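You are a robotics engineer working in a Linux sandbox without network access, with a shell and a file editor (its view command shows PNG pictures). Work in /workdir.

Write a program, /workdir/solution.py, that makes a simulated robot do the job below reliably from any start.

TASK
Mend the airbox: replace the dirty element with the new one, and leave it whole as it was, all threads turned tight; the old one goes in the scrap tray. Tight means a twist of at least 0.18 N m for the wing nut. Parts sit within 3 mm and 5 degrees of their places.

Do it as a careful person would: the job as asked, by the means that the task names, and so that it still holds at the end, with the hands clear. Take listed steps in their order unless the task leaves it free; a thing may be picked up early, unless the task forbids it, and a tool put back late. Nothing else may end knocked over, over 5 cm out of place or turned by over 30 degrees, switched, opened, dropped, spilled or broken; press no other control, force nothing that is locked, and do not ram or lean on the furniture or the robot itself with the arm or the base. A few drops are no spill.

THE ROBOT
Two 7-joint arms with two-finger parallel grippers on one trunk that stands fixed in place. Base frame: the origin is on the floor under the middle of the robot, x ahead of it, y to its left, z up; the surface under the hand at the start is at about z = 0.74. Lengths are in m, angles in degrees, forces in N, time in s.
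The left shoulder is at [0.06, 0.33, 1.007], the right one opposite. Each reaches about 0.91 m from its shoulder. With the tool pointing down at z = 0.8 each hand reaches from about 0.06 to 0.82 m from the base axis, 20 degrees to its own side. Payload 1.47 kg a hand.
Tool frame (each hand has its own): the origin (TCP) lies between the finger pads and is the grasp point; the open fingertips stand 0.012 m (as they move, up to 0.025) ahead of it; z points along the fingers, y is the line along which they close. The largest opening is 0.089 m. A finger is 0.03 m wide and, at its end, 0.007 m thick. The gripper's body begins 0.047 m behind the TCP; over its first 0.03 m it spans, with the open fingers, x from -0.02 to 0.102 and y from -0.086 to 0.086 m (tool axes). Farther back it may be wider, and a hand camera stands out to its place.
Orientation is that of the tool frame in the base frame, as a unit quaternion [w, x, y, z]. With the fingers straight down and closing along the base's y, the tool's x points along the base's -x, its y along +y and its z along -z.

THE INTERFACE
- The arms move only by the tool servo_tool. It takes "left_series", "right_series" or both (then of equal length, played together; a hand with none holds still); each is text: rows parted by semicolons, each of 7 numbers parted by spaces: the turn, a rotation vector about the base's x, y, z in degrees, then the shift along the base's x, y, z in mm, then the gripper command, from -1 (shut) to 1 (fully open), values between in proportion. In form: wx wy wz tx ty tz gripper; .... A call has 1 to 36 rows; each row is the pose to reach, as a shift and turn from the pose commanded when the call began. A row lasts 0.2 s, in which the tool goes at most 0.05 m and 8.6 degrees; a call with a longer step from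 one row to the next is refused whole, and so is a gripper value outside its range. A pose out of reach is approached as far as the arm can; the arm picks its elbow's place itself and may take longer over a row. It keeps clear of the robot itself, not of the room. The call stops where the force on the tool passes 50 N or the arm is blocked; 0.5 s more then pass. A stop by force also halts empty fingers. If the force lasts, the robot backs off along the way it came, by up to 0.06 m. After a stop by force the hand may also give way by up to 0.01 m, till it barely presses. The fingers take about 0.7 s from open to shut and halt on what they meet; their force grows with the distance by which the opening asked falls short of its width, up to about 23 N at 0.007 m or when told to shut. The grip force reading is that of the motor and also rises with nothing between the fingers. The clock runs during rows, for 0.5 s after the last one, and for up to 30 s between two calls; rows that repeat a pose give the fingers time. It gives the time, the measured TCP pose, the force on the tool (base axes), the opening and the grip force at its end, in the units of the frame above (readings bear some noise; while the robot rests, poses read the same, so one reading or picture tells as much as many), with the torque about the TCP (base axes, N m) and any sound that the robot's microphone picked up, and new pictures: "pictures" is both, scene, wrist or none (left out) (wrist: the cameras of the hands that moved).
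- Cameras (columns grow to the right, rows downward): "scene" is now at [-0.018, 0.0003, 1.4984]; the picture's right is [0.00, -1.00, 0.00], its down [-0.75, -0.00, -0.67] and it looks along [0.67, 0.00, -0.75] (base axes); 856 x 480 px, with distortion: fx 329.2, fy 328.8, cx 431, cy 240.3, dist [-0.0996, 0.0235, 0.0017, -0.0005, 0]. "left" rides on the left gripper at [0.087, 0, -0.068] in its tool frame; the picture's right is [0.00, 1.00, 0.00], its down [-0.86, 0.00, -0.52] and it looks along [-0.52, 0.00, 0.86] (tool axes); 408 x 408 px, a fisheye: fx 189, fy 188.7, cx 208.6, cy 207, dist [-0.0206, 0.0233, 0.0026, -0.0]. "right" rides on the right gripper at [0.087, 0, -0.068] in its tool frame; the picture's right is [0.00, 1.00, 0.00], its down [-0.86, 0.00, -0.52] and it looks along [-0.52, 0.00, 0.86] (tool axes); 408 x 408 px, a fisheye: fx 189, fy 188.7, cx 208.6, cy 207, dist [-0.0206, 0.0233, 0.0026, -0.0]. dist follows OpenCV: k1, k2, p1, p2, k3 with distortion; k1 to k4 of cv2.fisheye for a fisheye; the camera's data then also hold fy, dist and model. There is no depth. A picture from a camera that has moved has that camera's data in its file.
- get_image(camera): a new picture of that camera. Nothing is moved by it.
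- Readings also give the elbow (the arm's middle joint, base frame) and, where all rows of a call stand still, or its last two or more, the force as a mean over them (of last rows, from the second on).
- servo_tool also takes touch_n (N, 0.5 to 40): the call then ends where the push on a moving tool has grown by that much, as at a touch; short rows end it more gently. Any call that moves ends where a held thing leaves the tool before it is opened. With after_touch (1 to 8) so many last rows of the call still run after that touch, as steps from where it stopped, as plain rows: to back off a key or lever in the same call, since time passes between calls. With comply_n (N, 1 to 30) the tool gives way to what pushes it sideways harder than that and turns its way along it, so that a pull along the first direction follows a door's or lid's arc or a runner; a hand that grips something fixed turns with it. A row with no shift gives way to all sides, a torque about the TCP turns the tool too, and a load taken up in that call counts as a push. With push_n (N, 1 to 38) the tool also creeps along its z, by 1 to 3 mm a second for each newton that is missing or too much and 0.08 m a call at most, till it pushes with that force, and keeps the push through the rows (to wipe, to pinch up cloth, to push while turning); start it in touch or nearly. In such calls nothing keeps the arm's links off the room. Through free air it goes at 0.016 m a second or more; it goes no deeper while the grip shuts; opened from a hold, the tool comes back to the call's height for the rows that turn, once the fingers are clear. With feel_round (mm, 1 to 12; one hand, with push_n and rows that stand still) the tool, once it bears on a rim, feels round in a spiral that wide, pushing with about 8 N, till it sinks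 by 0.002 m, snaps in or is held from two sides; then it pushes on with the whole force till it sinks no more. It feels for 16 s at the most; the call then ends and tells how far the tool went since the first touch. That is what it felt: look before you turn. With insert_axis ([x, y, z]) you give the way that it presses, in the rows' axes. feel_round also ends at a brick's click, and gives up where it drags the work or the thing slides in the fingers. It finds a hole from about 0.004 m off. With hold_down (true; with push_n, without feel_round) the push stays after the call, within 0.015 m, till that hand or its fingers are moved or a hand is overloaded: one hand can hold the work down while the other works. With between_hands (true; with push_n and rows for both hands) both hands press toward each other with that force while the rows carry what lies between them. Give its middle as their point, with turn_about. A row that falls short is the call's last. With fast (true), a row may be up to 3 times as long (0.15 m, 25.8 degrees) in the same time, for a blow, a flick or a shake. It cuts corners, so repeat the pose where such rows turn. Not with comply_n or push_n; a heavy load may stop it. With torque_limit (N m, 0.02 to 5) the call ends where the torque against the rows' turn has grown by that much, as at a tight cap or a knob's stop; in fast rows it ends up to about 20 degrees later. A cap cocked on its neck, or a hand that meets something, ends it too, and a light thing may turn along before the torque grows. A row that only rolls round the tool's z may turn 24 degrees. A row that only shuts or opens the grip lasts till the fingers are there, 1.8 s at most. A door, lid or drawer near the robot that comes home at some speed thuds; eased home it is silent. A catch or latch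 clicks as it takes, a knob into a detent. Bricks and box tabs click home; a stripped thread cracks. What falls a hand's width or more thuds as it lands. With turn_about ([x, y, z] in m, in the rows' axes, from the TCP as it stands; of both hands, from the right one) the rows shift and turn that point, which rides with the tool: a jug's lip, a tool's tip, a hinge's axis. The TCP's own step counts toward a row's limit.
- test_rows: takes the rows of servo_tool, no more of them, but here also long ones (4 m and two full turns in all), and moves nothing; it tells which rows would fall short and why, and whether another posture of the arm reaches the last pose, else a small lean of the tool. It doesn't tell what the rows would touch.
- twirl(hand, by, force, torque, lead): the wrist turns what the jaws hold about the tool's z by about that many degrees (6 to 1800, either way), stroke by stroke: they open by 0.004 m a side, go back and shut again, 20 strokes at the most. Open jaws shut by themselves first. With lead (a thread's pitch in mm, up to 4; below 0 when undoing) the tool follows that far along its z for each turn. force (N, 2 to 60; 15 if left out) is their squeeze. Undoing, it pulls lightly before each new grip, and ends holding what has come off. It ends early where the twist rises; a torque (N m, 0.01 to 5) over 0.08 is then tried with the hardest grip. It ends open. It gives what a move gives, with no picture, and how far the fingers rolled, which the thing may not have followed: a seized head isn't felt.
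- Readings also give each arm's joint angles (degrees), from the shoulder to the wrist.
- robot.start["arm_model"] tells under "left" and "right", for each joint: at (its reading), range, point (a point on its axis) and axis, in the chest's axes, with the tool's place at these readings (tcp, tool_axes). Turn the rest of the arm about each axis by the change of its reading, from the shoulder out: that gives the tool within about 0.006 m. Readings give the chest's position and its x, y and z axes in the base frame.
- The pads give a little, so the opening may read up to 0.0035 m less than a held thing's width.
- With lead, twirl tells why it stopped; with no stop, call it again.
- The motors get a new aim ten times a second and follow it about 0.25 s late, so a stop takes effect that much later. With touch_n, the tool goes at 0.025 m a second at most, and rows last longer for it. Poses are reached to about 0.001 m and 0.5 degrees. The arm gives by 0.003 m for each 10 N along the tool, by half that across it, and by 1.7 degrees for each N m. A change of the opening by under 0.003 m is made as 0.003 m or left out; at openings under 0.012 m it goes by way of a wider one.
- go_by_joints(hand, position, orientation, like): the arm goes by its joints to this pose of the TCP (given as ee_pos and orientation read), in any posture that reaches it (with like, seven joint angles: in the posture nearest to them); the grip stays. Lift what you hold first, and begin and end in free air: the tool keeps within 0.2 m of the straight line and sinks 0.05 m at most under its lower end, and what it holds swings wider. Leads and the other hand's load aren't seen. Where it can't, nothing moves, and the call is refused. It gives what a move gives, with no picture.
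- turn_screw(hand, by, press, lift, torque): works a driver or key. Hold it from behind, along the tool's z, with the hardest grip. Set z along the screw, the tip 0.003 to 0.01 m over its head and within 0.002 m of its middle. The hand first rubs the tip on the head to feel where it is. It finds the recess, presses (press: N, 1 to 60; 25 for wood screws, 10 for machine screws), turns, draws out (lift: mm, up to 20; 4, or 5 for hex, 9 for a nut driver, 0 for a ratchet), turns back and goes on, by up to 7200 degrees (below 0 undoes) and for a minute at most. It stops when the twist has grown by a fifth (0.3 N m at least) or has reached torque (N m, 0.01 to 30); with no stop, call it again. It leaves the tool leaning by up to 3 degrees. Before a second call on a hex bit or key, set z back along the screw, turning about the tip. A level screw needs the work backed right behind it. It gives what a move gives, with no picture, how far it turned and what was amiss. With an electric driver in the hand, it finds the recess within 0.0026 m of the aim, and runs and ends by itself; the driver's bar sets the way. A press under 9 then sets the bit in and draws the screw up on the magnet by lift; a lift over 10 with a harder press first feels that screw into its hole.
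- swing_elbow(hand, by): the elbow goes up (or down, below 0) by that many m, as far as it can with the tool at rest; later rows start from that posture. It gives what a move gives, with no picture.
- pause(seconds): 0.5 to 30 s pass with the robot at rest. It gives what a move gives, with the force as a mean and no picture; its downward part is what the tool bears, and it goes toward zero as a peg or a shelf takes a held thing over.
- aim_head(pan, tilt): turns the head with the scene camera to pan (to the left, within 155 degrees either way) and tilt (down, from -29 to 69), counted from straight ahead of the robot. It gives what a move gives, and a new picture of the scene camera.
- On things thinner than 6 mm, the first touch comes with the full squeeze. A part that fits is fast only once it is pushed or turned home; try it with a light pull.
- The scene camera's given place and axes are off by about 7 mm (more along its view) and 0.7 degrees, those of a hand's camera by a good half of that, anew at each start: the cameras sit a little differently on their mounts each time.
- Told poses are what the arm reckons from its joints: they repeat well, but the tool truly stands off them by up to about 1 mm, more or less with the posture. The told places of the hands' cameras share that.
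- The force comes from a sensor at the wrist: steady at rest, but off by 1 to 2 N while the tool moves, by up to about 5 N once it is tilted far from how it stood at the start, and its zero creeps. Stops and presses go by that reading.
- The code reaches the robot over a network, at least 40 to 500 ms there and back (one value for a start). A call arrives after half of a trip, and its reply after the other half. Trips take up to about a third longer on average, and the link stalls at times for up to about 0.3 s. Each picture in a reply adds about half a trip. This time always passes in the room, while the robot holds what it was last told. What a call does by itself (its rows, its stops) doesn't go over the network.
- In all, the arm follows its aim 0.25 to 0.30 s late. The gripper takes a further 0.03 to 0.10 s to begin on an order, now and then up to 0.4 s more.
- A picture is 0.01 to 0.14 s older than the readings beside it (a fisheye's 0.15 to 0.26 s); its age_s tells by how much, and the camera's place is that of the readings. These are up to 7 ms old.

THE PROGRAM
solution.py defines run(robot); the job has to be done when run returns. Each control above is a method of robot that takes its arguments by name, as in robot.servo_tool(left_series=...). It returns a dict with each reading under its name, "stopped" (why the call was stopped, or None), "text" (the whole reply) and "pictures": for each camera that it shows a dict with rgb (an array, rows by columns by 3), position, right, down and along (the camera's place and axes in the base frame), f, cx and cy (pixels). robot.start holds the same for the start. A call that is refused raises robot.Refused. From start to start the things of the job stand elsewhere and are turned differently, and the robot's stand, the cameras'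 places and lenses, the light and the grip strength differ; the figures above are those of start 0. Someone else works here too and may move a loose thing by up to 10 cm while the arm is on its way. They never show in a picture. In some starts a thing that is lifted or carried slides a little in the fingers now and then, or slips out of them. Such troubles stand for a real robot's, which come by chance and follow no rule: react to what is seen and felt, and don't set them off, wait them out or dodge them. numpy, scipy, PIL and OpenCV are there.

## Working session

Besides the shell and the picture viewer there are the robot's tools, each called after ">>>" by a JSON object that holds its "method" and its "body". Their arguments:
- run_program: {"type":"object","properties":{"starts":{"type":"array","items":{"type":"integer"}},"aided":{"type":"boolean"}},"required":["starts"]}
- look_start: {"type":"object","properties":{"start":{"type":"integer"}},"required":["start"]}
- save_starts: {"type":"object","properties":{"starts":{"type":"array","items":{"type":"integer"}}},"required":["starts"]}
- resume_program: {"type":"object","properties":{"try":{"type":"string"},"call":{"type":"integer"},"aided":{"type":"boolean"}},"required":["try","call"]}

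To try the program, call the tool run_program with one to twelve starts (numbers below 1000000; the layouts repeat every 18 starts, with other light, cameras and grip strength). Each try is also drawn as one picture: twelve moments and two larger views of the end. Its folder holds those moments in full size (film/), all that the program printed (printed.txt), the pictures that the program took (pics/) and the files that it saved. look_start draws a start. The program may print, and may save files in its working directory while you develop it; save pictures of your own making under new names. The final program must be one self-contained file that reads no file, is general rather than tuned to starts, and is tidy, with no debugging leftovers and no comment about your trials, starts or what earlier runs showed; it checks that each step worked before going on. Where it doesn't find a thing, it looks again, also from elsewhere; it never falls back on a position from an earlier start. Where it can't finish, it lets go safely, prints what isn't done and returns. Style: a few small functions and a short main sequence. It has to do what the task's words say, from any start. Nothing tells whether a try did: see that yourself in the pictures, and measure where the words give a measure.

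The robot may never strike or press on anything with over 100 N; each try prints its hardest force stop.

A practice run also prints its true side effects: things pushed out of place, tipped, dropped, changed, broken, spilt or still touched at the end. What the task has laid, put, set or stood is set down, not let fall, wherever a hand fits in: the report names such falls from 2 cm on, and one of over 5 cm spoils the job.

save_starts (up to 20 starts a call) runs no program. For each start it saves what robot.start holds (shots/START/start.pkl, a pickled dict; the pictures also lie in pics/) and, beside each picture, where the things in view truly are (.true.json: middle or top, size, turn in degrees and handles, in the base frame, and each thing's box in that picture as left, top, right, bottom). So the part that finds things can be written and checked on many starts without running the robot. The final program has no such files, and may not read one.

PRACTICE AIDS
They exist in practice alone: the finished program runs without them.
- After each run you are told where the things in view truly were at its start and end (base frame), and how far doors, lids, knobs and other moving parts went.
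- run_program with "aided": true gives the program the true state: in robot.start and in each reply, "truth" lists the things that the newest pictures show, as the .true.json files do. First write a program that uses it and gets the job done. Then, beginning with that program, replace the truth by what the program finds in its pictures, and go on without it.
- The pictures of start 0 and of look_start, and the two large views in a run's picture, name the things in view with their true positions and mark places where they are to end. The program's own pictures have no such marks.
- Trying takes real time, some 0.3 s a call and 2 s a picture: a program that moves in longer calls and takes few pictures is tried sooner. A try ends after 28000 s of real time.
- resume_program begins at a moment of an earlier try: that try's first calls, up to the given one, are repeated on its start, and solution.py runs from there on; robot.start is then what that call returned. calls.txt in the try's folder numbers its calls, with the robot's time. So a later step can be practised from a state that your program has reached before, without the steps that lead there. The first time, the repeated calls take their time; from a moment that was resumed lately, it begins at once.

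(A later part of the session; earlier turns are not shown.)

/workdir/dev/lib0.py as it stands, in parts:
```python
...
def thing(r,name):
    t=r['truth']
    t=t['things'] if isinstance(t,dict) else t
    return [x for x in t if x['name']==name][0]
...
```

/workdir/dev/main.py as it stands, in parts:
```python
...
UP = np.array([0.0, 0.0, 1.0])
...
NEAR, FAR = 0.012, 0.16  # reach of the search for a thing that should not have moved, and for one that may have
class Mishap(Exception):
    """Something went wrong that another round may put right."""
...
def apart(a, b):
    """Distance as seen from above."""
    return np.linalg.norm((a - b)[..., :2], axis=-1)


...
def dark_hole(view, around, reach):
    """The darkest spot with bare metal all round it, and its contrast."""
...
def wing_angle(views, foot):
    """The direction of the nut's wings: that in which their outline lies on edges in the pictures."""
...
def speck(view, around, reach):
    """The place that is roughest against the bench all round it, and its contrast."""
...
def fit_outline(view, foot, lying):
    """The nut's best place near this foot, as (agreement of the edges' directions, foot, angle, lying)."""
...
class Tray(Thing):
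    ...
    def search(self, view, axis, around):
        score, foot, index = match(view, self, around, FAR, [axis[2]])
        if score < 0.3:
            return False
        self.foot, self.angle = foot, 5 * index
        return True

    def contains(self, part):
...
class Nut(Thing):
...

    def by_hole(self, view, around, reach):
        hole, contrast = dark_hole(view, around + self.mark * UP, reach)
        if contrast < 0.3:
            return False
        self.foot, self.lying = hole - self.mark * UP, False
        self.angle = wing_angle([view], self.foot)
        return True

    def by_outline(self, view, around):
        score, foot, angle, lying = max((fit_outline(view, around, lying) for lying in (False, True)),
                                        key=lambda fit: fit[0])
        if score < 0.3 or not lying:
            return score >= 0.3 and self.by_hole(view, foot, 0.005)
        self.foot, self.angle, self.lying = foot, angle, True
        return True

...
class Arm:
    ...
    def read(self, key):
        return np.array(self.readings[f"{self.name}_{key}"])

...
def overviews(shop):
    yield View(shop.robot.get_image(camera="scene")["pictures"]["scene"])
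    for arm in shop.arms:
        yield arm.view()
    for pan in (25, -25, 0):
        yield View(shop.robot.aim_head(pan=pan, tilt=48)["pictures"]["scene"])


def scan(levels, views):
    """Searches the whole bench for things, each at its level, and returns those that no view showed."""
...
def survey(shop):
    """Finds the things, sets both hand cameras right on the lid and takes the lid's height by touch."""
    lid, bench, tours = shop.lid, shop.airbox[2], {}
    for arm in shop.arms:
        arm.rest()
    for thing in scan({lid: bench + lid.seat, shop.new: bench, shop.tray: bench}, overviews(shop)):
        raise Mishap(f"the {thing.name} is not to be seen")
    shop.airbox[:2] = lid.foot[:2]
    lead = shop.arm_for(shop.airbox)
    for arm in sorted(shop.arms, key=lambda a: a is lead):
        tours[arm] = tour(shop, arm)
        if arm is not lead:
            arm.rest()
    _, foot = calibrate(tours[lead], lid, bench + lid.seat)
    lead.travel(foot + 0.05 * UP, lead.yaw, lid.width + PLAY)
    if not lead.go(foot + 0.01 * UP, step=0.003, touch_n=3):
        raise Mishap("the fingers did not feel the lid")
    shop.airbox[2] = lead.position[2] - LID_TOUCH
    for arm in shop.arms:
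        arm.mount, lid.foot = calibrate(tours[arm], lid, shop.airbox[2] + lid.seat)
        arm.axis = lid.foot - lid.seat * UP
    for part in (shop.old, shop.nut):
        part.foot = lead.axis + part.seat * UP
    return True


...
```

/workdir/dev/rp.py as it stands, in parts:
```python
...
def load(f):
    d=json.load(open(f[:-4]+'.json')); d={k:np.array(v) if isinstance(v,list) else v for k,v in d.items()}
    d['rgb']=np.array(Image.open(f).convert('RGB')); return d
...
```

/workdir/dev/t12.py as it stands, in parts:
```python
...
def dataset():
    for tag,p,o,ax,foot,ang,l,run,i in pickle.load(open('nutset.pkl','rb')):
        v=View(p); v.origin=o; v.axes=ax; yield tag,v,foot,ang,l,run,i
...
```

```bash
cd /workdir; ls runs/029_start54/pics | grep png | head -40; cat dev/mont.py; cat dev/t12.py; cat dev/t18.py; cat dev/rp.py; sed -n 95,130p runs/029_start54/log.txt | cut -c1-170
```

```text
000_left.png
000_right.png
000_scene.png
011_scene.png
015_right.png
017_right.png
020_right.png
022_right.png
025_right.png
033_left.png
036_left.png
038_left.png
041_left.png
043_left.png
053_left.png
055_left.png
140_scene.png
150_left.png
152_left.png
154_left.png
156_left.png
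159_left.png
161_left.png
163_left.png
165_left.png
167_left.png
169_left.png
172_left.png
175_left.png
178_left.png
181_left.png
184_left.png
186_left.png
187_scene.png
196_left.png
203_right.png
206_right.png
208_right.png
211_right.png
214_right.png
import sys,pickle,cv2,numpy as np
def load(f):
    if f.endswith('.pkl'): return pickle.load(open(f,'rb'))['rgb'][:,:,::-1].copy()
    return cv2.imread(f)
def mont(files,out,cols=3,scale=1.5,crop=None):
    ims=[]
    for f in files:
        im=load(f) if isinstance(f,str) else f
        if crop: im=im[crop[1]:crop[3],crop[0]:crop[2]]
        im=cv2.resize(im,None,fx=scale,fy=scale,interpolation=cv2.INTER_CUBIC)
        if isinstance(f,str): cv2.putText(im,f.split('/')[-1],(5,15),0,0.5,(0,255,255),1)
        ims.append(im)
    H=max(i.shape[0] for i in ims);W=max(i.shape[1] for i in ims)
    ims=[np.pad(i,((0,H-i.shape[0]),(0,W-i.shape[1]),(0,0))) for i in ims]
    while len(ims)%cols: ims.append(np.zeros_like(ims[0]))
    cv2.imwrite(out,np.vstack([np.hstack(ims[i:i+cols]) for i in range(0,len(ims),cols)]))
if __name__=='__main__':
    crop=None; a=sys.argv
    if ',' in a[3]: crop=list(map(int,a[3].split(','))); fs=a[4:]
    else: fs=a[3:]
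    mont(fs,'dev/m.png',int(a[1]),float(a[2]),crop)
from nutfit import *
import pickle,time
def dataset():
    for tag,p,o,ax,foot,ang,l,run,i in pickle.load(open('nutset.pkl','rb')):
        v=View(p); v.origin=o; v.axes=ax; yield tag,v,foot,ang,l,run,i
if __name__=='__main__':
  kw=eval(sys.argv[1]); rng=np.random.default_rng(0); R={}; t0=time.time()
  for tag,v,foot,ang,l,run,i in dataset():
    f=fitnut(v,foot+np.r_[rng.uniform(-.008,.008,2),0],.011,**kw); s,ft,a,ll=f[0]
    other=[b[0] for b in f if b[3]!=l][0]; same=[b[0] for b in f if b[3]==l][0]
    da=(a-ang+180)%360-180 if l else (a-ang+90)%180-90
    R.setdefault(tag,[]).append((same,same-other,apart(ft,foot)*1000,abs(da)))
  for k,a in sorted(R.items()):
    a=np.array(a); print('%-22s'%k,len(a),'score min/med %.2f %.2f'%(a[:,0].min(),np.median(a[:,0])),'margin %.2f %.2f'%(a[:,1].min(),np.median(a[:,1])),'wrong',(a[:,1]<0).sum(),'pos med/max %.1f %.1f'%(np.median(a[:,2]),a[:,2].max()),'ang %.0f %.0f'%(np.median(a[:,3]),a[:,3].max()),'bad',((a[:,2]>4)|(a[:,3]>15)).sum())
  print(time.time()-t0)
from t12 import *
import main,inspect
src=inspect.getsource(main.fit_outline)
DS=list(dataset())
for a,b in [('','')]+eval(sys.argv[1]):
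  exec(src.replace(a,b) if a else src,main.__dict__); fit_outline=main.fit_outline; print(b)
  rng=np.random.default_rng(0); R={}; t0=time.time()
  for tag,v,foot,ang,l,run,i in DS:
    if '0.86' in tag or '0.89' in tag: continue
    wide=tag in('L hover','U after wing nut 0.75','U other 0.75'); c=0
    if wide:
        around=np.r_[v.origin[:2],foot[2]]+.6*(foot-v.origin)*[1,1,0]
        if abs(around-foot).max()>.19: continue
        sp,c=speck(v,around,.2)
    else: sp=foot+np.r_[rng.uniform(-.006,.006,2),0]
    F=[fit_outline(v,sp,k) for k in (False,True)]
    s,ft,a,ll=max(F,key=lambda f:f[0])
    da=(a-ang+180)%360-180 if l else 0
    R.setdefault(tag,[]).append((s,ll!=l,apart(ft,foot)*1000,abs(da),c))
  for k,a in sorted(R.items()):
    a=np.array(a); print('  %-22s'%k,len(a),'score',np.percentile(a[:,0],[0,5,50]),'wrong',a[:,1].sum(),'pos',np.percentile(a[:,2],[50,95,100]),'ang',np.percentile(a[:,3],[50,95,100]),'speck',np.percentile(a[:,4],[0,10]))
  print(time.time()-t0)
import sys,json,glob; sys.path.insert(0,'/workdir/dev')
from main import *
from PIL import Image
np.set_printoptions(precision=2,suppress=True,linewidth=200)
class R0: start={'left_ee_pos':[0,0,0],'right_ee_pos':[0,0,0]}
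def load(f):
    d=json.load(open(f[:-4]+'.json')); d={k:np.array(v) if isinstance(v,list) else v for k,v in d.items()}
    d['rgb']=np.array(Image.open(f).convert('RGB')); return d
def mount(run,arm,axis):
    fs=sorted(glob.glob(f'/workdir/runs/{run}/pics/*_{arm}.png'))[1:6]
    s=Shop(R0); s.lid.foot=np.array(axis)+.087*UP
    return calibrate([load(f) for f in fs],s.lid,.827)[0]
284 l [674.7  49.8 895.4] d [-0.2  0.1 -0.5] yaw 240 op 4.0 F [ 0.5 -0.1  0. ] Tz 0.0 J7 78.5 ey 201 []   
285 l [674.9  50.1 900.7] d [-0.   0.4 -0.2] yaw 240 op 4.0 F [ 0.1 -0.3  0. ] Tz 0.0 J7 78.5 ey 201 []   
287 l [674.9  49.8 930.6] d [-0.   0.1  0.1] yaw 240 op 4.0 F [ 0.1 -0.1 -0.6] Tz 0.0 J7 79.0 ey 204 []   
291 l [447.6 -97.5 930.1] d [-0.9 -0.2 -0.4] yaw 150 op 4.0 F [-0.2 -0.1 -0.2] Tz 0.0 J7 17.8 ey 213 []   
293 l [447.6 -96.7 811.2] d [-0.9  0.6 -0.3] yaw 150 op 4.0 F [-0.3 -0.4 -0.3] Tz 0.01 J7 17.4 ey 184 []   
296 l [448.4 -97.2 777.9] d [0. 0. 0.] yaw 150 op 4.0 F [ 0.1 -0.1  0.5] Tz 0.01 J7 17.4 ey 175 ['touch_n']  14 (left hand): the force on the tool changed by as much as w
298 l [448.3 -97.1 777.8] d [-0.1  0.1 -0.1] yaw 150 op 24.8 F [-0.2  0.  -0.2] Tz 0.01 J7 17.4 ey 175 []   
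300 l [447.9 -97.1 931.5] d [-0.5  0.1  1. ] yaw 150 op 24.8 F [-0.3  0.2 -0.1] Tz 0.0 J7 17.4 ey 212 []   
  TUCK right [ -70.2 -362.1 1273. ] [ -70.2 -362.1 1273. ] [-0.1  0.5 -0.3]
305 l [448.1 -97.4 930.7] d [-0.4 -0.1  0.2] yaw 42 op 58.8 F [-0.2 -0.2  0.1] Tz 0.0 J7 -84.9 ey 228 []   
  SEE wing nut False search q 1.25 0.45 0.34 0.12 -0.06 -0.01 0.12 [448.5 -97.3 739.9] lean 0.0 ang 240  None
308 l [347.6 -97.1 930.9] d [-0.9  0.2  0.4] yaw 34 op 58.8 F [ 0.   0.1 -0.3] Tz 0.0 J7 -86.4 ey 253 []   
  SEE wing nut False search q 1.12 0.34 0.28 0.10 -0.04 -0.03 0.20 [448.5 -97.3 739.9] lean 0.0 ang 240  None
311 l [417.8  23.8 930.7] d [-0.7  1.1  0.2] yaw 49 op 58.8 F [ 0.  -0.3 -0.1] Tz 0.0 J7 -89.7 ey 290 []   
  SEE wing nut True search q 1.86 0.36 0.29 0.36 [448.4 -99.9 740.5] lean 0.0 ang 150  None
313 l [447.9 -99.7 930.5] d [-0.5  0.2  0. ] yaw 42 op 58.8 F [ 0.1 -0.3  0. ] Tz -0.01 J7 -85.6 ey 224 []   
  SEE wing nut False search q 1.34 0.51 0.30 0.25 -0.05 -0.05 0.25 [448.4 -99.9 740.5] lean 0.0 ang 150  None
316 l [ 418.2 -217.5  931.1] d [-0.3 -0.2  0.6] yaw 33 op 58.8 F [-0.1 -0.2  0. ] Tz 0.01 J7 -84.4 ey 155 []   
  SEE wing nut False search q 0.79 -0.06 -0.04 0.08 [448.4 -99.9 740.5] lean 0.0 ang 150  None
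322 l [674.6 300.1 930.6] d [-0.3  0.4  0.1] yaw 87 op 58.8 F [-0.2  0.1  0.1] Tz 0.01 J7 -91.0 ey 315 []   
  SEE wing nut False search q 0.82 0.00 0.00 0.01 [448.4 -99.9 740.5] lean 0.0 ang 150  None
324 l [497.1 226.4 930.6] d [-1.  -0.1  0.1] yaw 77 op 58.8 F [-0.1 -0.1 -0.3] Tz 0.0 J7 -89.7 ey 319 []   
  SEE wing nut False search q 0.83 -0.01 0.00 0.17 [448.4 -99.9 740.5] lean 0.0 ang 150  None
328 l [424.5  49.3 930.9] d [-0.4 -0.4  0.4] yaw 52 op 58.8 F [-0.2 -0.1 -0.2] Tz 0.0 J7 -89.8 ey 297 []   
  SEE wing nut True search q 1.89 0.37 0.37 0.34 [448.7 -99.5 740.5] lean 0.0 ang 150  None
330 l [448.5 -99.6 930.3] d [-0.2 -0.1 -0.2] yaw 42 op 58.8 F [-0.2  0.1 -0.2] Tz 0.01 J7 -84.6 ey 229 []   
  SEE wing nut False search q 1.28 0.54 0.30 0.26 -0.05 -0.01 0.26 [448.7 -99.5 740.5] lean 0.0 ang 150  None
333 l [ 497.7 -126.7  930.7] d [-0.4  0.4  0.2] yaw 44 op 58.8 F [-0.4  0.2 -0.2] Tz -0.01 J7 -84.9 ey 197 []   
  SEE wing nut False search q 1.96 0.51 0.28 0.30 -0.17 -0.01 0.30 [448.7 -99.5 740.5] lean 0.0 ang 150  None
335 l [ 574.4 -113.5  930.8] d [-0.5  0.6  0.3] yaw 49 op 58.8 F [-0.3 -0.1 -0.1] Tz 0.0 J7 -86.0 ey 178 []   
  SEE wing nut False search q 0.79 -0.63 -0.02 0.00 [448.7 -99.5 740.5] lean 0.0 ang 150  None
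MISHAP the wing nut is not where it was
  TUCK right [ -70.2 -362.1 1273. ] [ -70.2 -362.1 1273. ] [-0.1  0.5 -0.3]
339 l [448.1 -97.2 930.9] d [-0.4  0.1  0.4] yaw 42 op 58.8 F [-0.1  0.   0.1] Tz 0.0 J7 -84.8 ey 229 []   
  SEE wing nut True search q 1.34 0.43 0.44 [450.  -96.3 740.5] lean 0.0 ang 320 LYING None
STEP remove_lid [array([674.9,  49.7, 740.5]), array([676.3,  48.7, 740.5])]  [450.  -96.3 740.5]
```

```bash
cd /workdir; P=runs/029_start54/pics; python3 dev/mont.py 3 1.3 $P/150_left.png $P/154_left.png $P/156_left.png $P/169_left.png $P/172_left.png $P/178_left.png
```

```text
(no output)
```

View /workdir/dev/m.png

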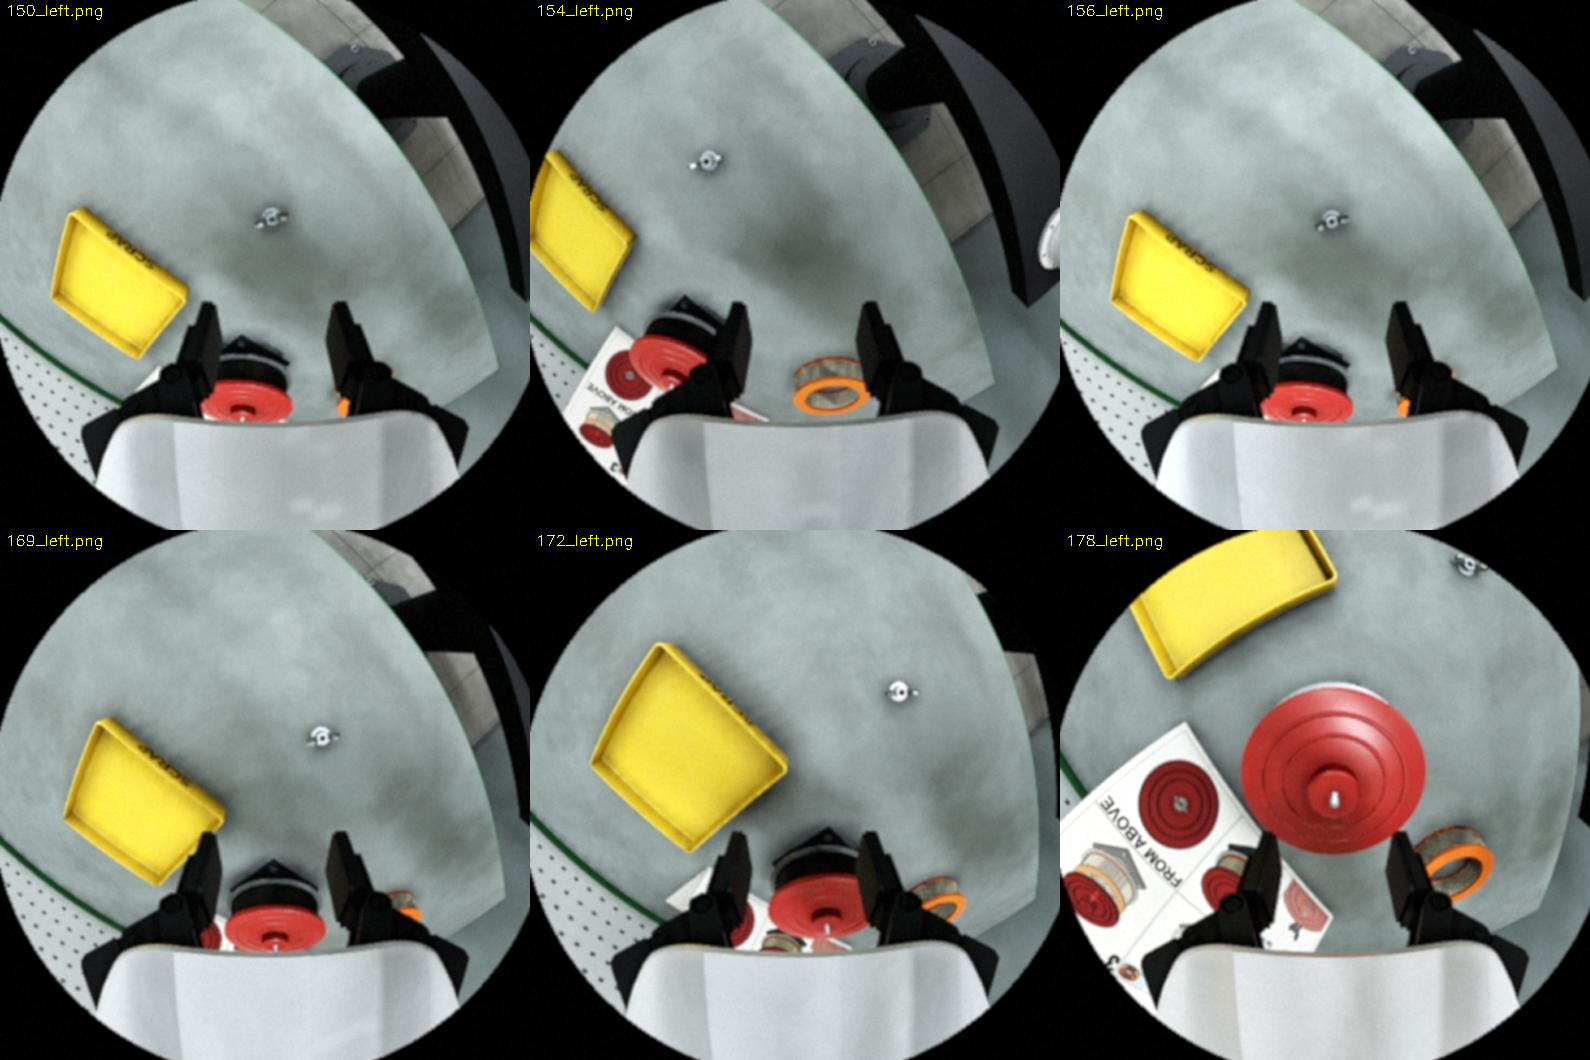

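```bash
cd /workdir; for r in runs/025_* runs/028_* runs/029_*; do echo "$r $(grep 'SEE wing nut' $r/log.txt | grep search | sed 's/.* q //; s/\[.*//' | head -3 | tr '\n' '|') CHECK $(grep 'SEE wing nut' $r/log.txt | grep check | sed 's/.* q //; s/\[.*//' | head -3| tr '\n' '|')"; done; cd dev; python3 -c "
import pickle,collections
print(collections.Counter(d[0] for d in pickle.load(open('nutset.pkl','rb'))))"; nproc
```

```text
runs/025_start25  CHECK 
runs/025_start26  CHECK 
runs/025_start28  CHECK 
runs/025_start29  CHECK 
runs/025_start34  CHECK 
runs/025_start41  CHECK 
runs/028_start36 1.28 0.57 0.41 0.49 |1.29 0.63 0.31 0.50 | CHECK 0.69 |0.74 |0.72 |
runs/028_start37 1.29 0.52 0.32 0.31 | CHECK 
runs/028_start38 1.43 0.56 0.42 0.64 |1.46 0.52 0.42 0.62 | CHECK 0.83 |0.82 |0.84 |
runs/028_start39 1.36 0.55 0.28 0.33 |1.41 0.56 0.31 0.38 |1.04 0.44 0.34 0.21 -0.51 0.01 0.21 | CHECK -0.08 |0.64 |0.72 |
runs/028_start40 1.48 0.61 0.33 0.61 |1.47 0.64 0.32 0.56 | CHECK 0.72 |0.73 |0.74 |
runs/028_start42 1.36 0.52 0.38 0.52 |1.28 0.57 0.37 0.50 | CHECK 0.73 |0.72 |0.74 |
runs/028_start44 1.75 0.63 0.33 0.53 |1.64 0.66 0.36 0.56 | CHECK 0.68 |0.71 |0.70 |
runs/028_start45 1.37 0.56 0.40 0.45 |1.52 0.63 0.39 0.43 | CHECK 0.72 |0.73 |0.71 |
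runs/028_start48 1.32 0.67 0.34 0.60 |1.36 0.55 0.41 0.57 |1.55 0.73 0.41 0.61 | CHECK 0.73 |0.73 |0.71 |
runs/028_start49 1.40 0.53 0.37 0.26 -0.98 0.04 0.26 |0.90 -5.69 -0.02 0.20 |1.73 0.46 0.33 0.45 | CHECK 0.59 |0.67 |0.67 |
runs/028_start50 1.62 0.66 0.42 0.62 |1.57 0.66 0.38 0.62 | CHECK 0.74 |0.78 |0.77 |
runs/028_start51 1.28 0.49 0.34 0.50 |1.18 0.58 0.35 0.55 | CHECK 0.74 |0.77 |0.77 |
runs/029_start53 1.46 0.69 0.39 0.73 |1.50 0.62 0.41 0.72 | CHECK 0.84 |0.83 |0.83 |
runs/029_start54 1.25 0.45 0.34 0.12 -0.06 -0.01 0.12 |1.12 0.34 0.28 0.10 -0.04 -0.03 0.20 |1.86 0.36 0.29 0.36 | CHECK 0.64 |0.69 |0.67 |
runs/029_start55 1.50 0.63 0.40 0.62 |1.63 0.65 0.40 0.63 | CHECK 0.82 |0.81 |0.80 |
runs/029_start59 1.32 0.63 0.39 0.68 |1.48 0.56 0.37 0.66 | CHECK 0.78 |0.79 |0.80 |
runs/029_start61 1.49 0.58 0.31 0.67 |1.55 0.69 0.30 0.71 | CHECK 0.75 |0.77 |0.76 |
runs/029_start64 1.28 0.49 0.33 0.38 |1.32 0.48 0.37 0.34 | CHECK 0.67 |0.70 |0.68 |
runs/029_start65 1.39 0.50 0.35 0.39 |1.51 0.53 0.40 0.44 | CHECK 0.74 |0.77 |0.77 |
runs/029_start70 1.55 0.64 0.41 0.60 |1.42 0.61 0.40 0.66 | CHECK 0.81 |0.82 |0.83 |
runs/029_start73 1.34 0.47 0.34 0.52 |1.54 0.55 0.36 0.58 |1.39 0.59 0.36 0.62 | CHECK 0.74 |0.75 |0.77 |
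runs/029_start77 1.40 0.61 0.36 0.64 |1.53 0.59 0.39 0.64 | CHECK 0.80 |0.83 |0.79 |
runs/029_start80 1.45 0.65 0.36 0.70 |1.50 0.68 0.37 0.70 | CHECK 0.77 |0.74 |0.75 |
runs/029_start87 1.58 0.52 0.42 0.55 |1.44 0.56 0.37 0.50 |1.65 0.53 0.29 0.58 | CHECK -0.09 |0.74 |0.77 |
Counter({'L mid': 72, 'U other 0.75': 71, 'U cal 0.86': 56, 'L hover': 48, 'U held wing nut 0.89': 36, 'L pre': 24, 'L at': 24, 'U nut on lid 0.86': 14, 'U pre wing nut 0.75': 12, 'U held wing nut 0.76': 6, 'U after wing nut 0.75': 6, 'U at wing nut 0.75': 6})
2
```

```bash
cd /workdir/dev; cat > t30.py <<'E'
from t12 import *
import main
DS=[d for d in dataset() if d[0] in('L hover','U after wing nut 0.75','U other 0.75')]
rng=np.random.default_rng(0)
for extra in (0,0.7,1.0):
  R={}
  for tag,v,foot,ang,l,run,i in DS:
    around=np.r_[v.origin[:2],foot[2]]+.6*(foot-v.origin)*[1,1,0]
    if apart(foot,v.origin)>.13 or v.origin[2]<.97: continue
    rgb=v.rgb
    if extra: v.rgb=gaussian_filter(rgb,(extra,extra,0))
    sp,c=speck(v,around,FAR)
    F=[fit_outline(v,sp,k) for k in (False,True)]
    h,hc=dark_hole(v,F[0][1]+.0105*UP,.005)
    wa=wing_angle([v],h-.0105*UP)
    R.setdefault(l,[]).append((c,F[0][0],F[1][0],hc,apart(F[0][1],foot)*1000,apart(h,foot)*1000,abs((F[0][2]-ang+90)%180-90),abs((wa-ang+90)%180-90)))
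    v.rgb=rgb
  for l,a in R.items():
    a=np.array(a); print('blur',extra,'lying',l,len(a),'wrong',((a[:,1]<a[:,2])!=l).sum())
    for n,c in zip('speck up ly hole epos hpos eang hang'.split(),a.T): print('    ',n,np.percentile(c,[0,5,50,95,100]))
E
python3 t30.py
```

```text
blur 0 lying True 44 wrong 1
     speck [1.16 1.23 1.43 1.77 1.81]
     up [0.21 0.25 0.34 0.41 0.42]
     ly [0.29 0.37 0.62 0.77 0.78]
     hole [-0.36 -0.32 -0.15  0.37  0.45]
     epos [ 1.53  2.21 12.55 14.64 15.17]
     hpos [ 3.05  3.6  13.24 18.94 19.91]
     eang [ 1.   3.  17.  43.7 60. ]
     hang [ 0.    1.15 14.5  65.15 90.  ]
blur 0 lying False 47 wrong 0
     speck [1.27 1.35 1.73 2.01 2.02]
     up [0.34 0.42 0.6  0.7  0.72]
     ly [0.27 0.29 0.35 0.4  0.41]
     hole [0.35 0.42 0.71 0.83 0.84]
     epos [0.07 0.55 2.   3.11 3.37]
     hpos [0.28 0.39 1.59 2.84 3.19]
     eang [ 0.   0.   1.  20.4 25. ]
     hang [0. 0. 1. 3. 3.]
blur 0.7 lying True 44 wrong 1
     speck [1.19 1.24 1.44 1.79 1.84]
     up [0.22 0.25 0.34 0.41 0.45]
     ly [0.27 0.33 0.61 0.78 0.79]
     hole [-0.39 -0.33 -0.15  0.3   0.36]
     epos [ 1.45  3.62 12.19 14.35 15.18]
     hpos [ 2.9   4.56 13.38 18.87 19.91]
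     eang [ 0.   1.3 18.5 52.2 62. ]
     hang [ 0.   1.  13.  78.2 89. ]
blur 0.7 lying False 47 wrong 0
     speck [1.28 1.36 1.74 2.03 2.08]
     up [0.31 0.38 0.53 0.66 0.67]
     ly [0.28 0.28 0.34 0.38 0.4 ]
     hole [-0.12  0.3   0.53  0.7   0.71]
     epos [ 0.3   0.49  2.11  3.14 17.96]
     hpos [ 0.3   0.41  1.64  2.87 12.57]
     eang [ 0.   0.   1.  22.1 23. ]
     hang [ 0.  0.  1.  3. 25.]
blur 1.0 lying True 44 wrong 2
     speck [1.21 1.24 1.45 1.77 1.9 ]
     up [0.23 0.25 0.35 0.42 0.47]
     ly [0.25 0.3  0.58 0.76 0.79]
     hole [-0.35 -0.31 -0.17  0.22  0.28]
     epos [ 1.45  3.06 11.5  13.87 14.76]
     hpos [ 2.84  4.45 10.72 18.66 20.  ]
     eang [ 1.    3.   20.5  55.55 62.  ]
     hang [ 0.    1.   13.   79.85 88.  ]
blur 1.0 lying False 47 wrong 2
     speck [1.33 1.45 1.73 2.   2.07]
     up [0.29 0.34 0.46 0.6  0.61]
     ly [0.27 0.28 0.33 0.37 0.39]
     hole [-0.13  0.15  0.37  0.55  0.57]
     epos [ 0.3   0.58  2.11  3.25 18.7 ]
     hpos [ 0.33  0.42  1.62  3.13 23.73]
     eang [ 0.  0.  1. 23. 29.]
     hang [ 0.  0.  1.  3. 19.]
```

```bash
cd /workdir; cp dev/main.py dev/main_029.py; python3 - <<'E'
s=open('dev/main.py').read()
def rep(a,b):
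    global s
    assert s.count(a)==1,a
    s=s.replace(a,b)
rep('''    def by_hole(self, view, around, reach):
        hole, contrast = dark_hole(view, around + self.mark * UP, reach)
        if contrast < 0.3:''','''    def by_hole(self, view, around, reach, least=0.3):
        hole, contrast = dark_hole(view, around + self.mark * UP, reach)
        if contrast < least:''')
rep('''        if score < 0.3 or not lying:
            return score >= 0.3 and self.by_hole(view, foot, 0.005)
''','''        if score < 0.3:
            return False
        if not lying:
            return self.by_hole(view, foot, 0.005, least=0.05)
''')
rep('''    for thing in scan({lid: bench + lid.seat, shop.new: bench, shop.tray: bench}, overviews(shop)):
        raise Mishap(f"the {thing.name} is not to be seen")
''','''    missing = scan({lid: bench + lid.seat, shop.new: bench, shop.tray: bench}, overviews(shop))
    if missing:
        raise Mishap(f"the {missing[0].name} is not to be seen")
''')
open('dev/main.py','w').write(s)
E
cat dev/main.py dev/harness.py > solution.py; awk 'length>120' dev/main.py; python3 -m pyflakes dev/main.py 2>&1 | head; grep -il crack runs/*/log.txt runs/*/printed.txt | head; ls runs | tail -3
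```

```text
python3.13: No module named pyflakes
029_start77
029_start80
029_start87
```

>>> {"method": "run_program", "body": {"starts": [54,49,39]}}

```text
start 54: the program ran to its end; ended at 689 s after 278 calls; force stops 0; side effects: none; picture: runs/030_start54/film.png
truly, at the start (base frame, m): new element middle [0.581, 0.298, 0.764], turned -45.0 degrees; airbox lid middle [0.675, 0.05, 0.839], turned -90.0 degrees; wing nut middle [0.675, 0.05, 0.861], turned -90.0 degrees; dirty element middle [0.675, 0.05, 0.808], turned -90.0 degrees; scrap tray top [0.695, -0.21, 0.744], turned -90.0 degrees
truly, at the end (base frame, m): new element middle [0.675, 0.049, 0.808], turned -66.0 degrees; airbox lid middle [0.674, 0.049, 0.839], turned -91.0 degrees; wing nut middle [0.675, 0.05, 0.861], turned 57.0 degrees; dirty element middle [0.696, -0.212, 0.768], turned -110.0 degrees; scrap tray top [0.695, -0.21, 0.744], turned -90.0 degrees
The airbox is mended.

start 49: the program ran to its end; ended at 679 s after 278 calls; force stops 0; side effects: none; picture: runs/030_start49/film.png
truly, at the start (base frame, m): new element middle [0.532, 0.268, 0.764], turned 39.0 degrees; airbox lid middle [0.575, 0.05, 0.839], turned -90.0 degrees; wing nut middle [0.575, 0.05, 0.861], turned -90.0 degrees; dirty element middle [0.575, 0.05, 0.808], turned -90.0 degrees; scrap tray top [0.595, -0.21, 0.744], turned -90.0 degrees; scrap tray middle [0.595, -0.21, 0.755], turned -90.0 degrees
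truly, at the end (base frame, m): new element middle [0.576, 0.05, 0.808], turned 18.0 degrees; airbox lid middle [0.575, 0.049, 0.839], turned -89.0 degrees; wing nut middle [0.575, 0.05, 0.861], turned 143.0 degrees; dirty element middle [0.595, -0.207, 0.768], turned -113.0 degrees; scrap tray top [0.595, -0.21, 0.744], turned -90.0 degrees
The airbox is mended.

start 39: the program ran to its end; ended at 646 s after 289 calls; force stops 0; side effects: none; picture: runs/030_start39/film.png
truly, at the start (base frame, m): new element middle [0.702, 0.337, 0.764], turned 47.0 degrees; airbox lid middle [0.575, 0.1, 0.839], turned -90.0 degrees; wing nut middle [0.575, 0.1, 0.861], turned -90.0 degrees; dirty element middle [0.575, 0.1, 0.808], turned -90.0 degrees; scrap tray top [0.595, -0.16, 0.744], turned -90.0 degrees; scrap tray middle [0.595, -0.16, 0.755], turned -90.0 degrees
truly, at the end (base frame, m): new element middle [0.575, 0.1, 0.808], turned 16.0 degrees; airbox lid middle [0.575, 0.101, 0.839], turned -89.0 degrees; wing nut middle [0.575, 0.1, 0.861], turned 145.0 degrees; dirty element middle [0.591, -0.159, 0.768], turned -112.0 degrees; scrap tray top [0.595, -0.16, 0.744], turned -90.0 degrees
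Trying again: the new element has moved
The airbox is mended.
```

```bash
cd /workdir; for s in 54 49 39; do echo == $s; grep 'SEE wing\|MISHAP' runs/030_start$s/log.txt; grep -B3 'STEP withdraw' runs/030_start$s/log.txt | cut -c1-140; done
```

```text
== 54
  SEE wing nut True search q 1.37 0.47 0.39 0.30 [448.3 -99.7 740.4] lean 0.0 ang 150  None
  SEE wing nut True search q 1.29 0.48 0.32 0.29 [448.3 -99.2 740.4] lean 0.0 ang 150  None
  SEE wing nut True check q 0.62 [448.1 -98.7 740.4] lean 0.0 ang 150  None
  SEE wing nut True check q 0.67 [447.9 -98.1 740.4] lean 0.0 ang 148  None
  SEE wing nut True check q 0.68 [448.1 -99.2 740.4] lean 0.0 ang 150  None
679 l [674.9  49.4 889.6] d [-0.1  0.   0. ] yaw 59 op 4.4 F [-0.5 -0.9  0. ] Tz 0.4 J7 -90.5 ey 252 []   
680 l [674.9  49.5 889.6] d [-0.1  0.1  0. ] yaw 56 op 4.4 F [-0.5 -0.7  0. ] Tz 0.45 J7 -92.7 ey 252 []   
682 l [674.8  49.4 889.2] d [-0.2  0.  -0.4] yaw 56 op 24.8 F [-0.1 -0.2  0.2] Tz 0.0 J7 -93.3 ey 253 []   
STEP withdraw [array([675. ,  49.7, 740.4]), array([676.3,  48.9, 740.4])]  [675.   49.7 851.1]
== 49
  SEE wing nut True search q 1.26 0.52 0.36 0.29 [340.8 185.7 740.6] lean 0.0 ang 150  None
  SEE wing nut True search q 1.34 0.54 0.31 0.28 [340.4 185.2 740.6] lean 0.0 ang 150  None
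  SEE wing nut True check q 0.58 [340.6 185.4 740.6] lean 0.0 ang 150  None
  SEE wing nut True check q 0.65 [340.5 185.6 740.6] lean 0.0 ang 154  None
  SEE wing nut True check q 0.66 [340.4 186.2 740.6] lean 0.0 ang 156  None
668 l [575.1  50.  889.7] d [0.  0.1 0.1] yaw 145 op 4.3 F [-0.2  0.  -0.1] Tz 0.37 J7 -3.6 ey 260 []   
669 l [575.1  50.  889.7] d [0.  0.1 0.1] yaw 143 op 4.3 F [ 0.8 -0.7 -0.1] Tz 0.42 J7 -6.0 ey 260 []   
670 l [575.1  50.  889.7] d [0.  0.1 0.1] yaw 142 op 25.0 F [ 0.   0.1 -0.1] Tz -0.02 J7 -6.5 ey 260 []   
STEP withdraw [array([575.1,  50.2, 740.6]), array([575. ,  50.7, 740.6])]  [575.1  50.2 851.6]
== 39
  SEE wing nut True search q 1.47 0.48 0.32 0.33 [318.1  16.1 739.9] lean 0.0 ang 150  None
MISHAP the new element has moved
  SEE wing nut True search q 1.49 0.38 0.35 0.37 [317.8  15.9 739.9] lean 0.0 ang 150  None
  SEE wing nut True check q 0.69 [317.4  16.4 739.9] lean 0.0 ang 150  None
  SEE wing nut True check q 0.71 [317.8  16.8 739.9] lean 0.0 ang 152  None
  SEE wing nut True check q 0.71 [315.9  17.5 739.9] lean 0.0 ang 156  None
636 l [574.5  99.7 888.8] d [0. 0. 0.] yaw 147 op 4.6 F [-1.1  0.3  1.3] Tz 0.33 J7 -1.9 ey 295 []   
637 l [574.5  99.7 888.8] d [0. 0. 0.] yaw 145 op 4.6 F [ 0.6 -0.9  0.5] Tz 0.41 J7 -4.4 ey 296 []   
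638 l [574.5  99.7 888.8] d [0. 0. 0.] yaw 144 op 25.9 F [-0.2  0.1  0.4] Tz 0.01 J7 -4.9 ey 296 []   
STEP withdraw [array([574.7,  99.7, 739.9]), array([575.9,  99.4, 739.9])]  [574.7  99.7 850.9]
```

View /workdir/runs/030_start54/film.png

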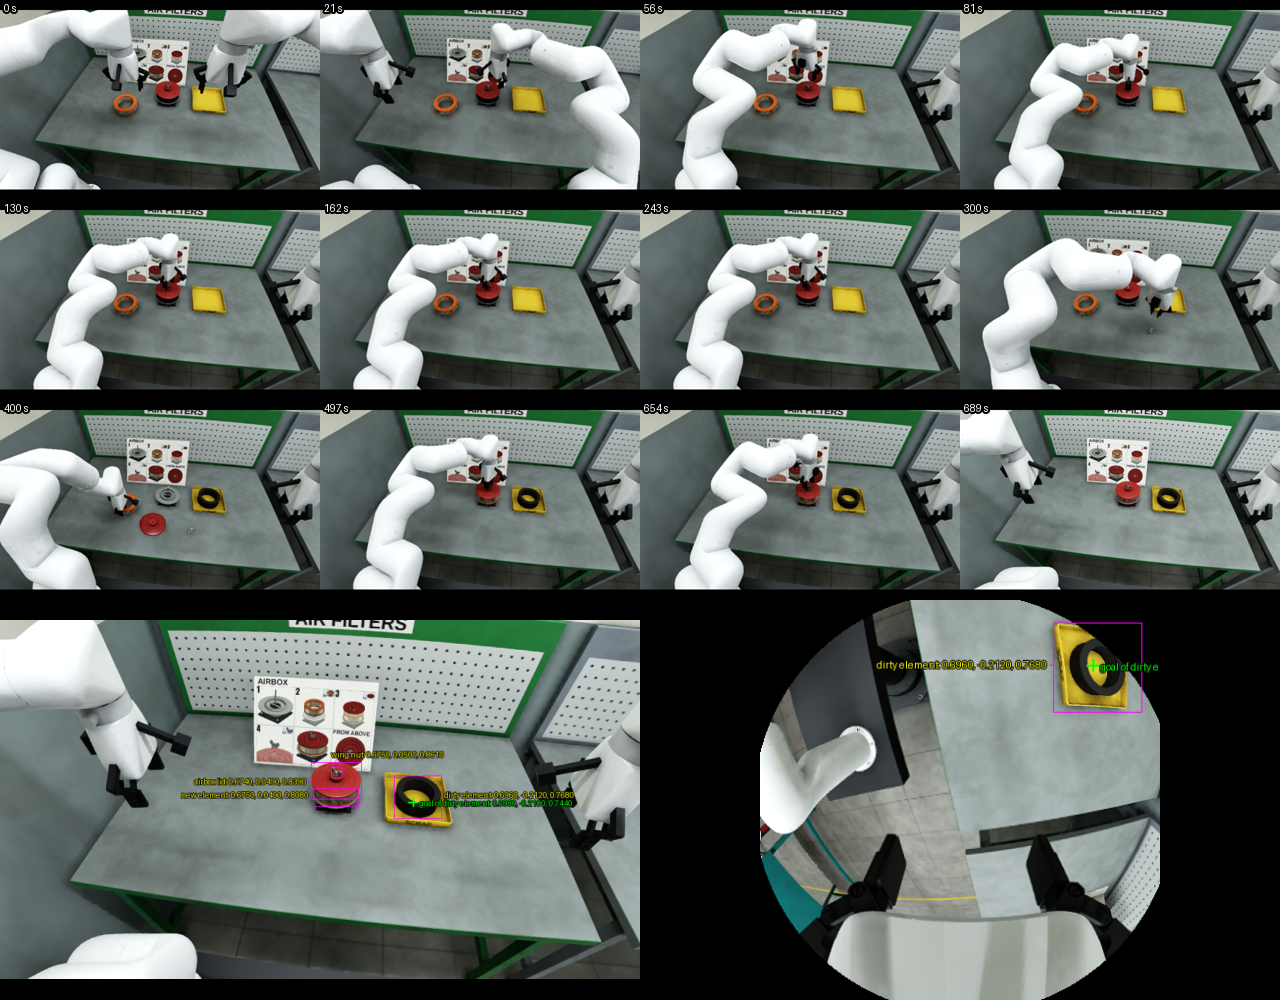

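```bash
cd /workdir; cp dev/main.py solution.py; python3 - <<'E'
import ast,re,collections
s=open('solution.py').read(); t=ast.parse(s)
names=[a.asname or a.name for n in ast.walk(t) if isinstance(n,(ast.Import,ast.ImportFrom)) for a in n.names]
names+=[n.name for n in ast.walk(t) if isinstance(n,(ast.FunctionDef,ast.ClassDef))]
names+=[x.id for n in t.body if isinstance(n,ast.Assign) for g in n.targets for x in ast.walk(g) if isinstance(x,ast.Name)]
print('unused:',[n for n in names if len(re.findall(r'\b'+n+r'\b',s))<2])
print('file access:',re.findall(r'open\(|pickle|truth|json',s))
E
md5sum solution.py
```

```text
unused: ['run']
file access: []
f6a6e232f38b23b2fcaddb33bd9a8fbe  solution.py
```

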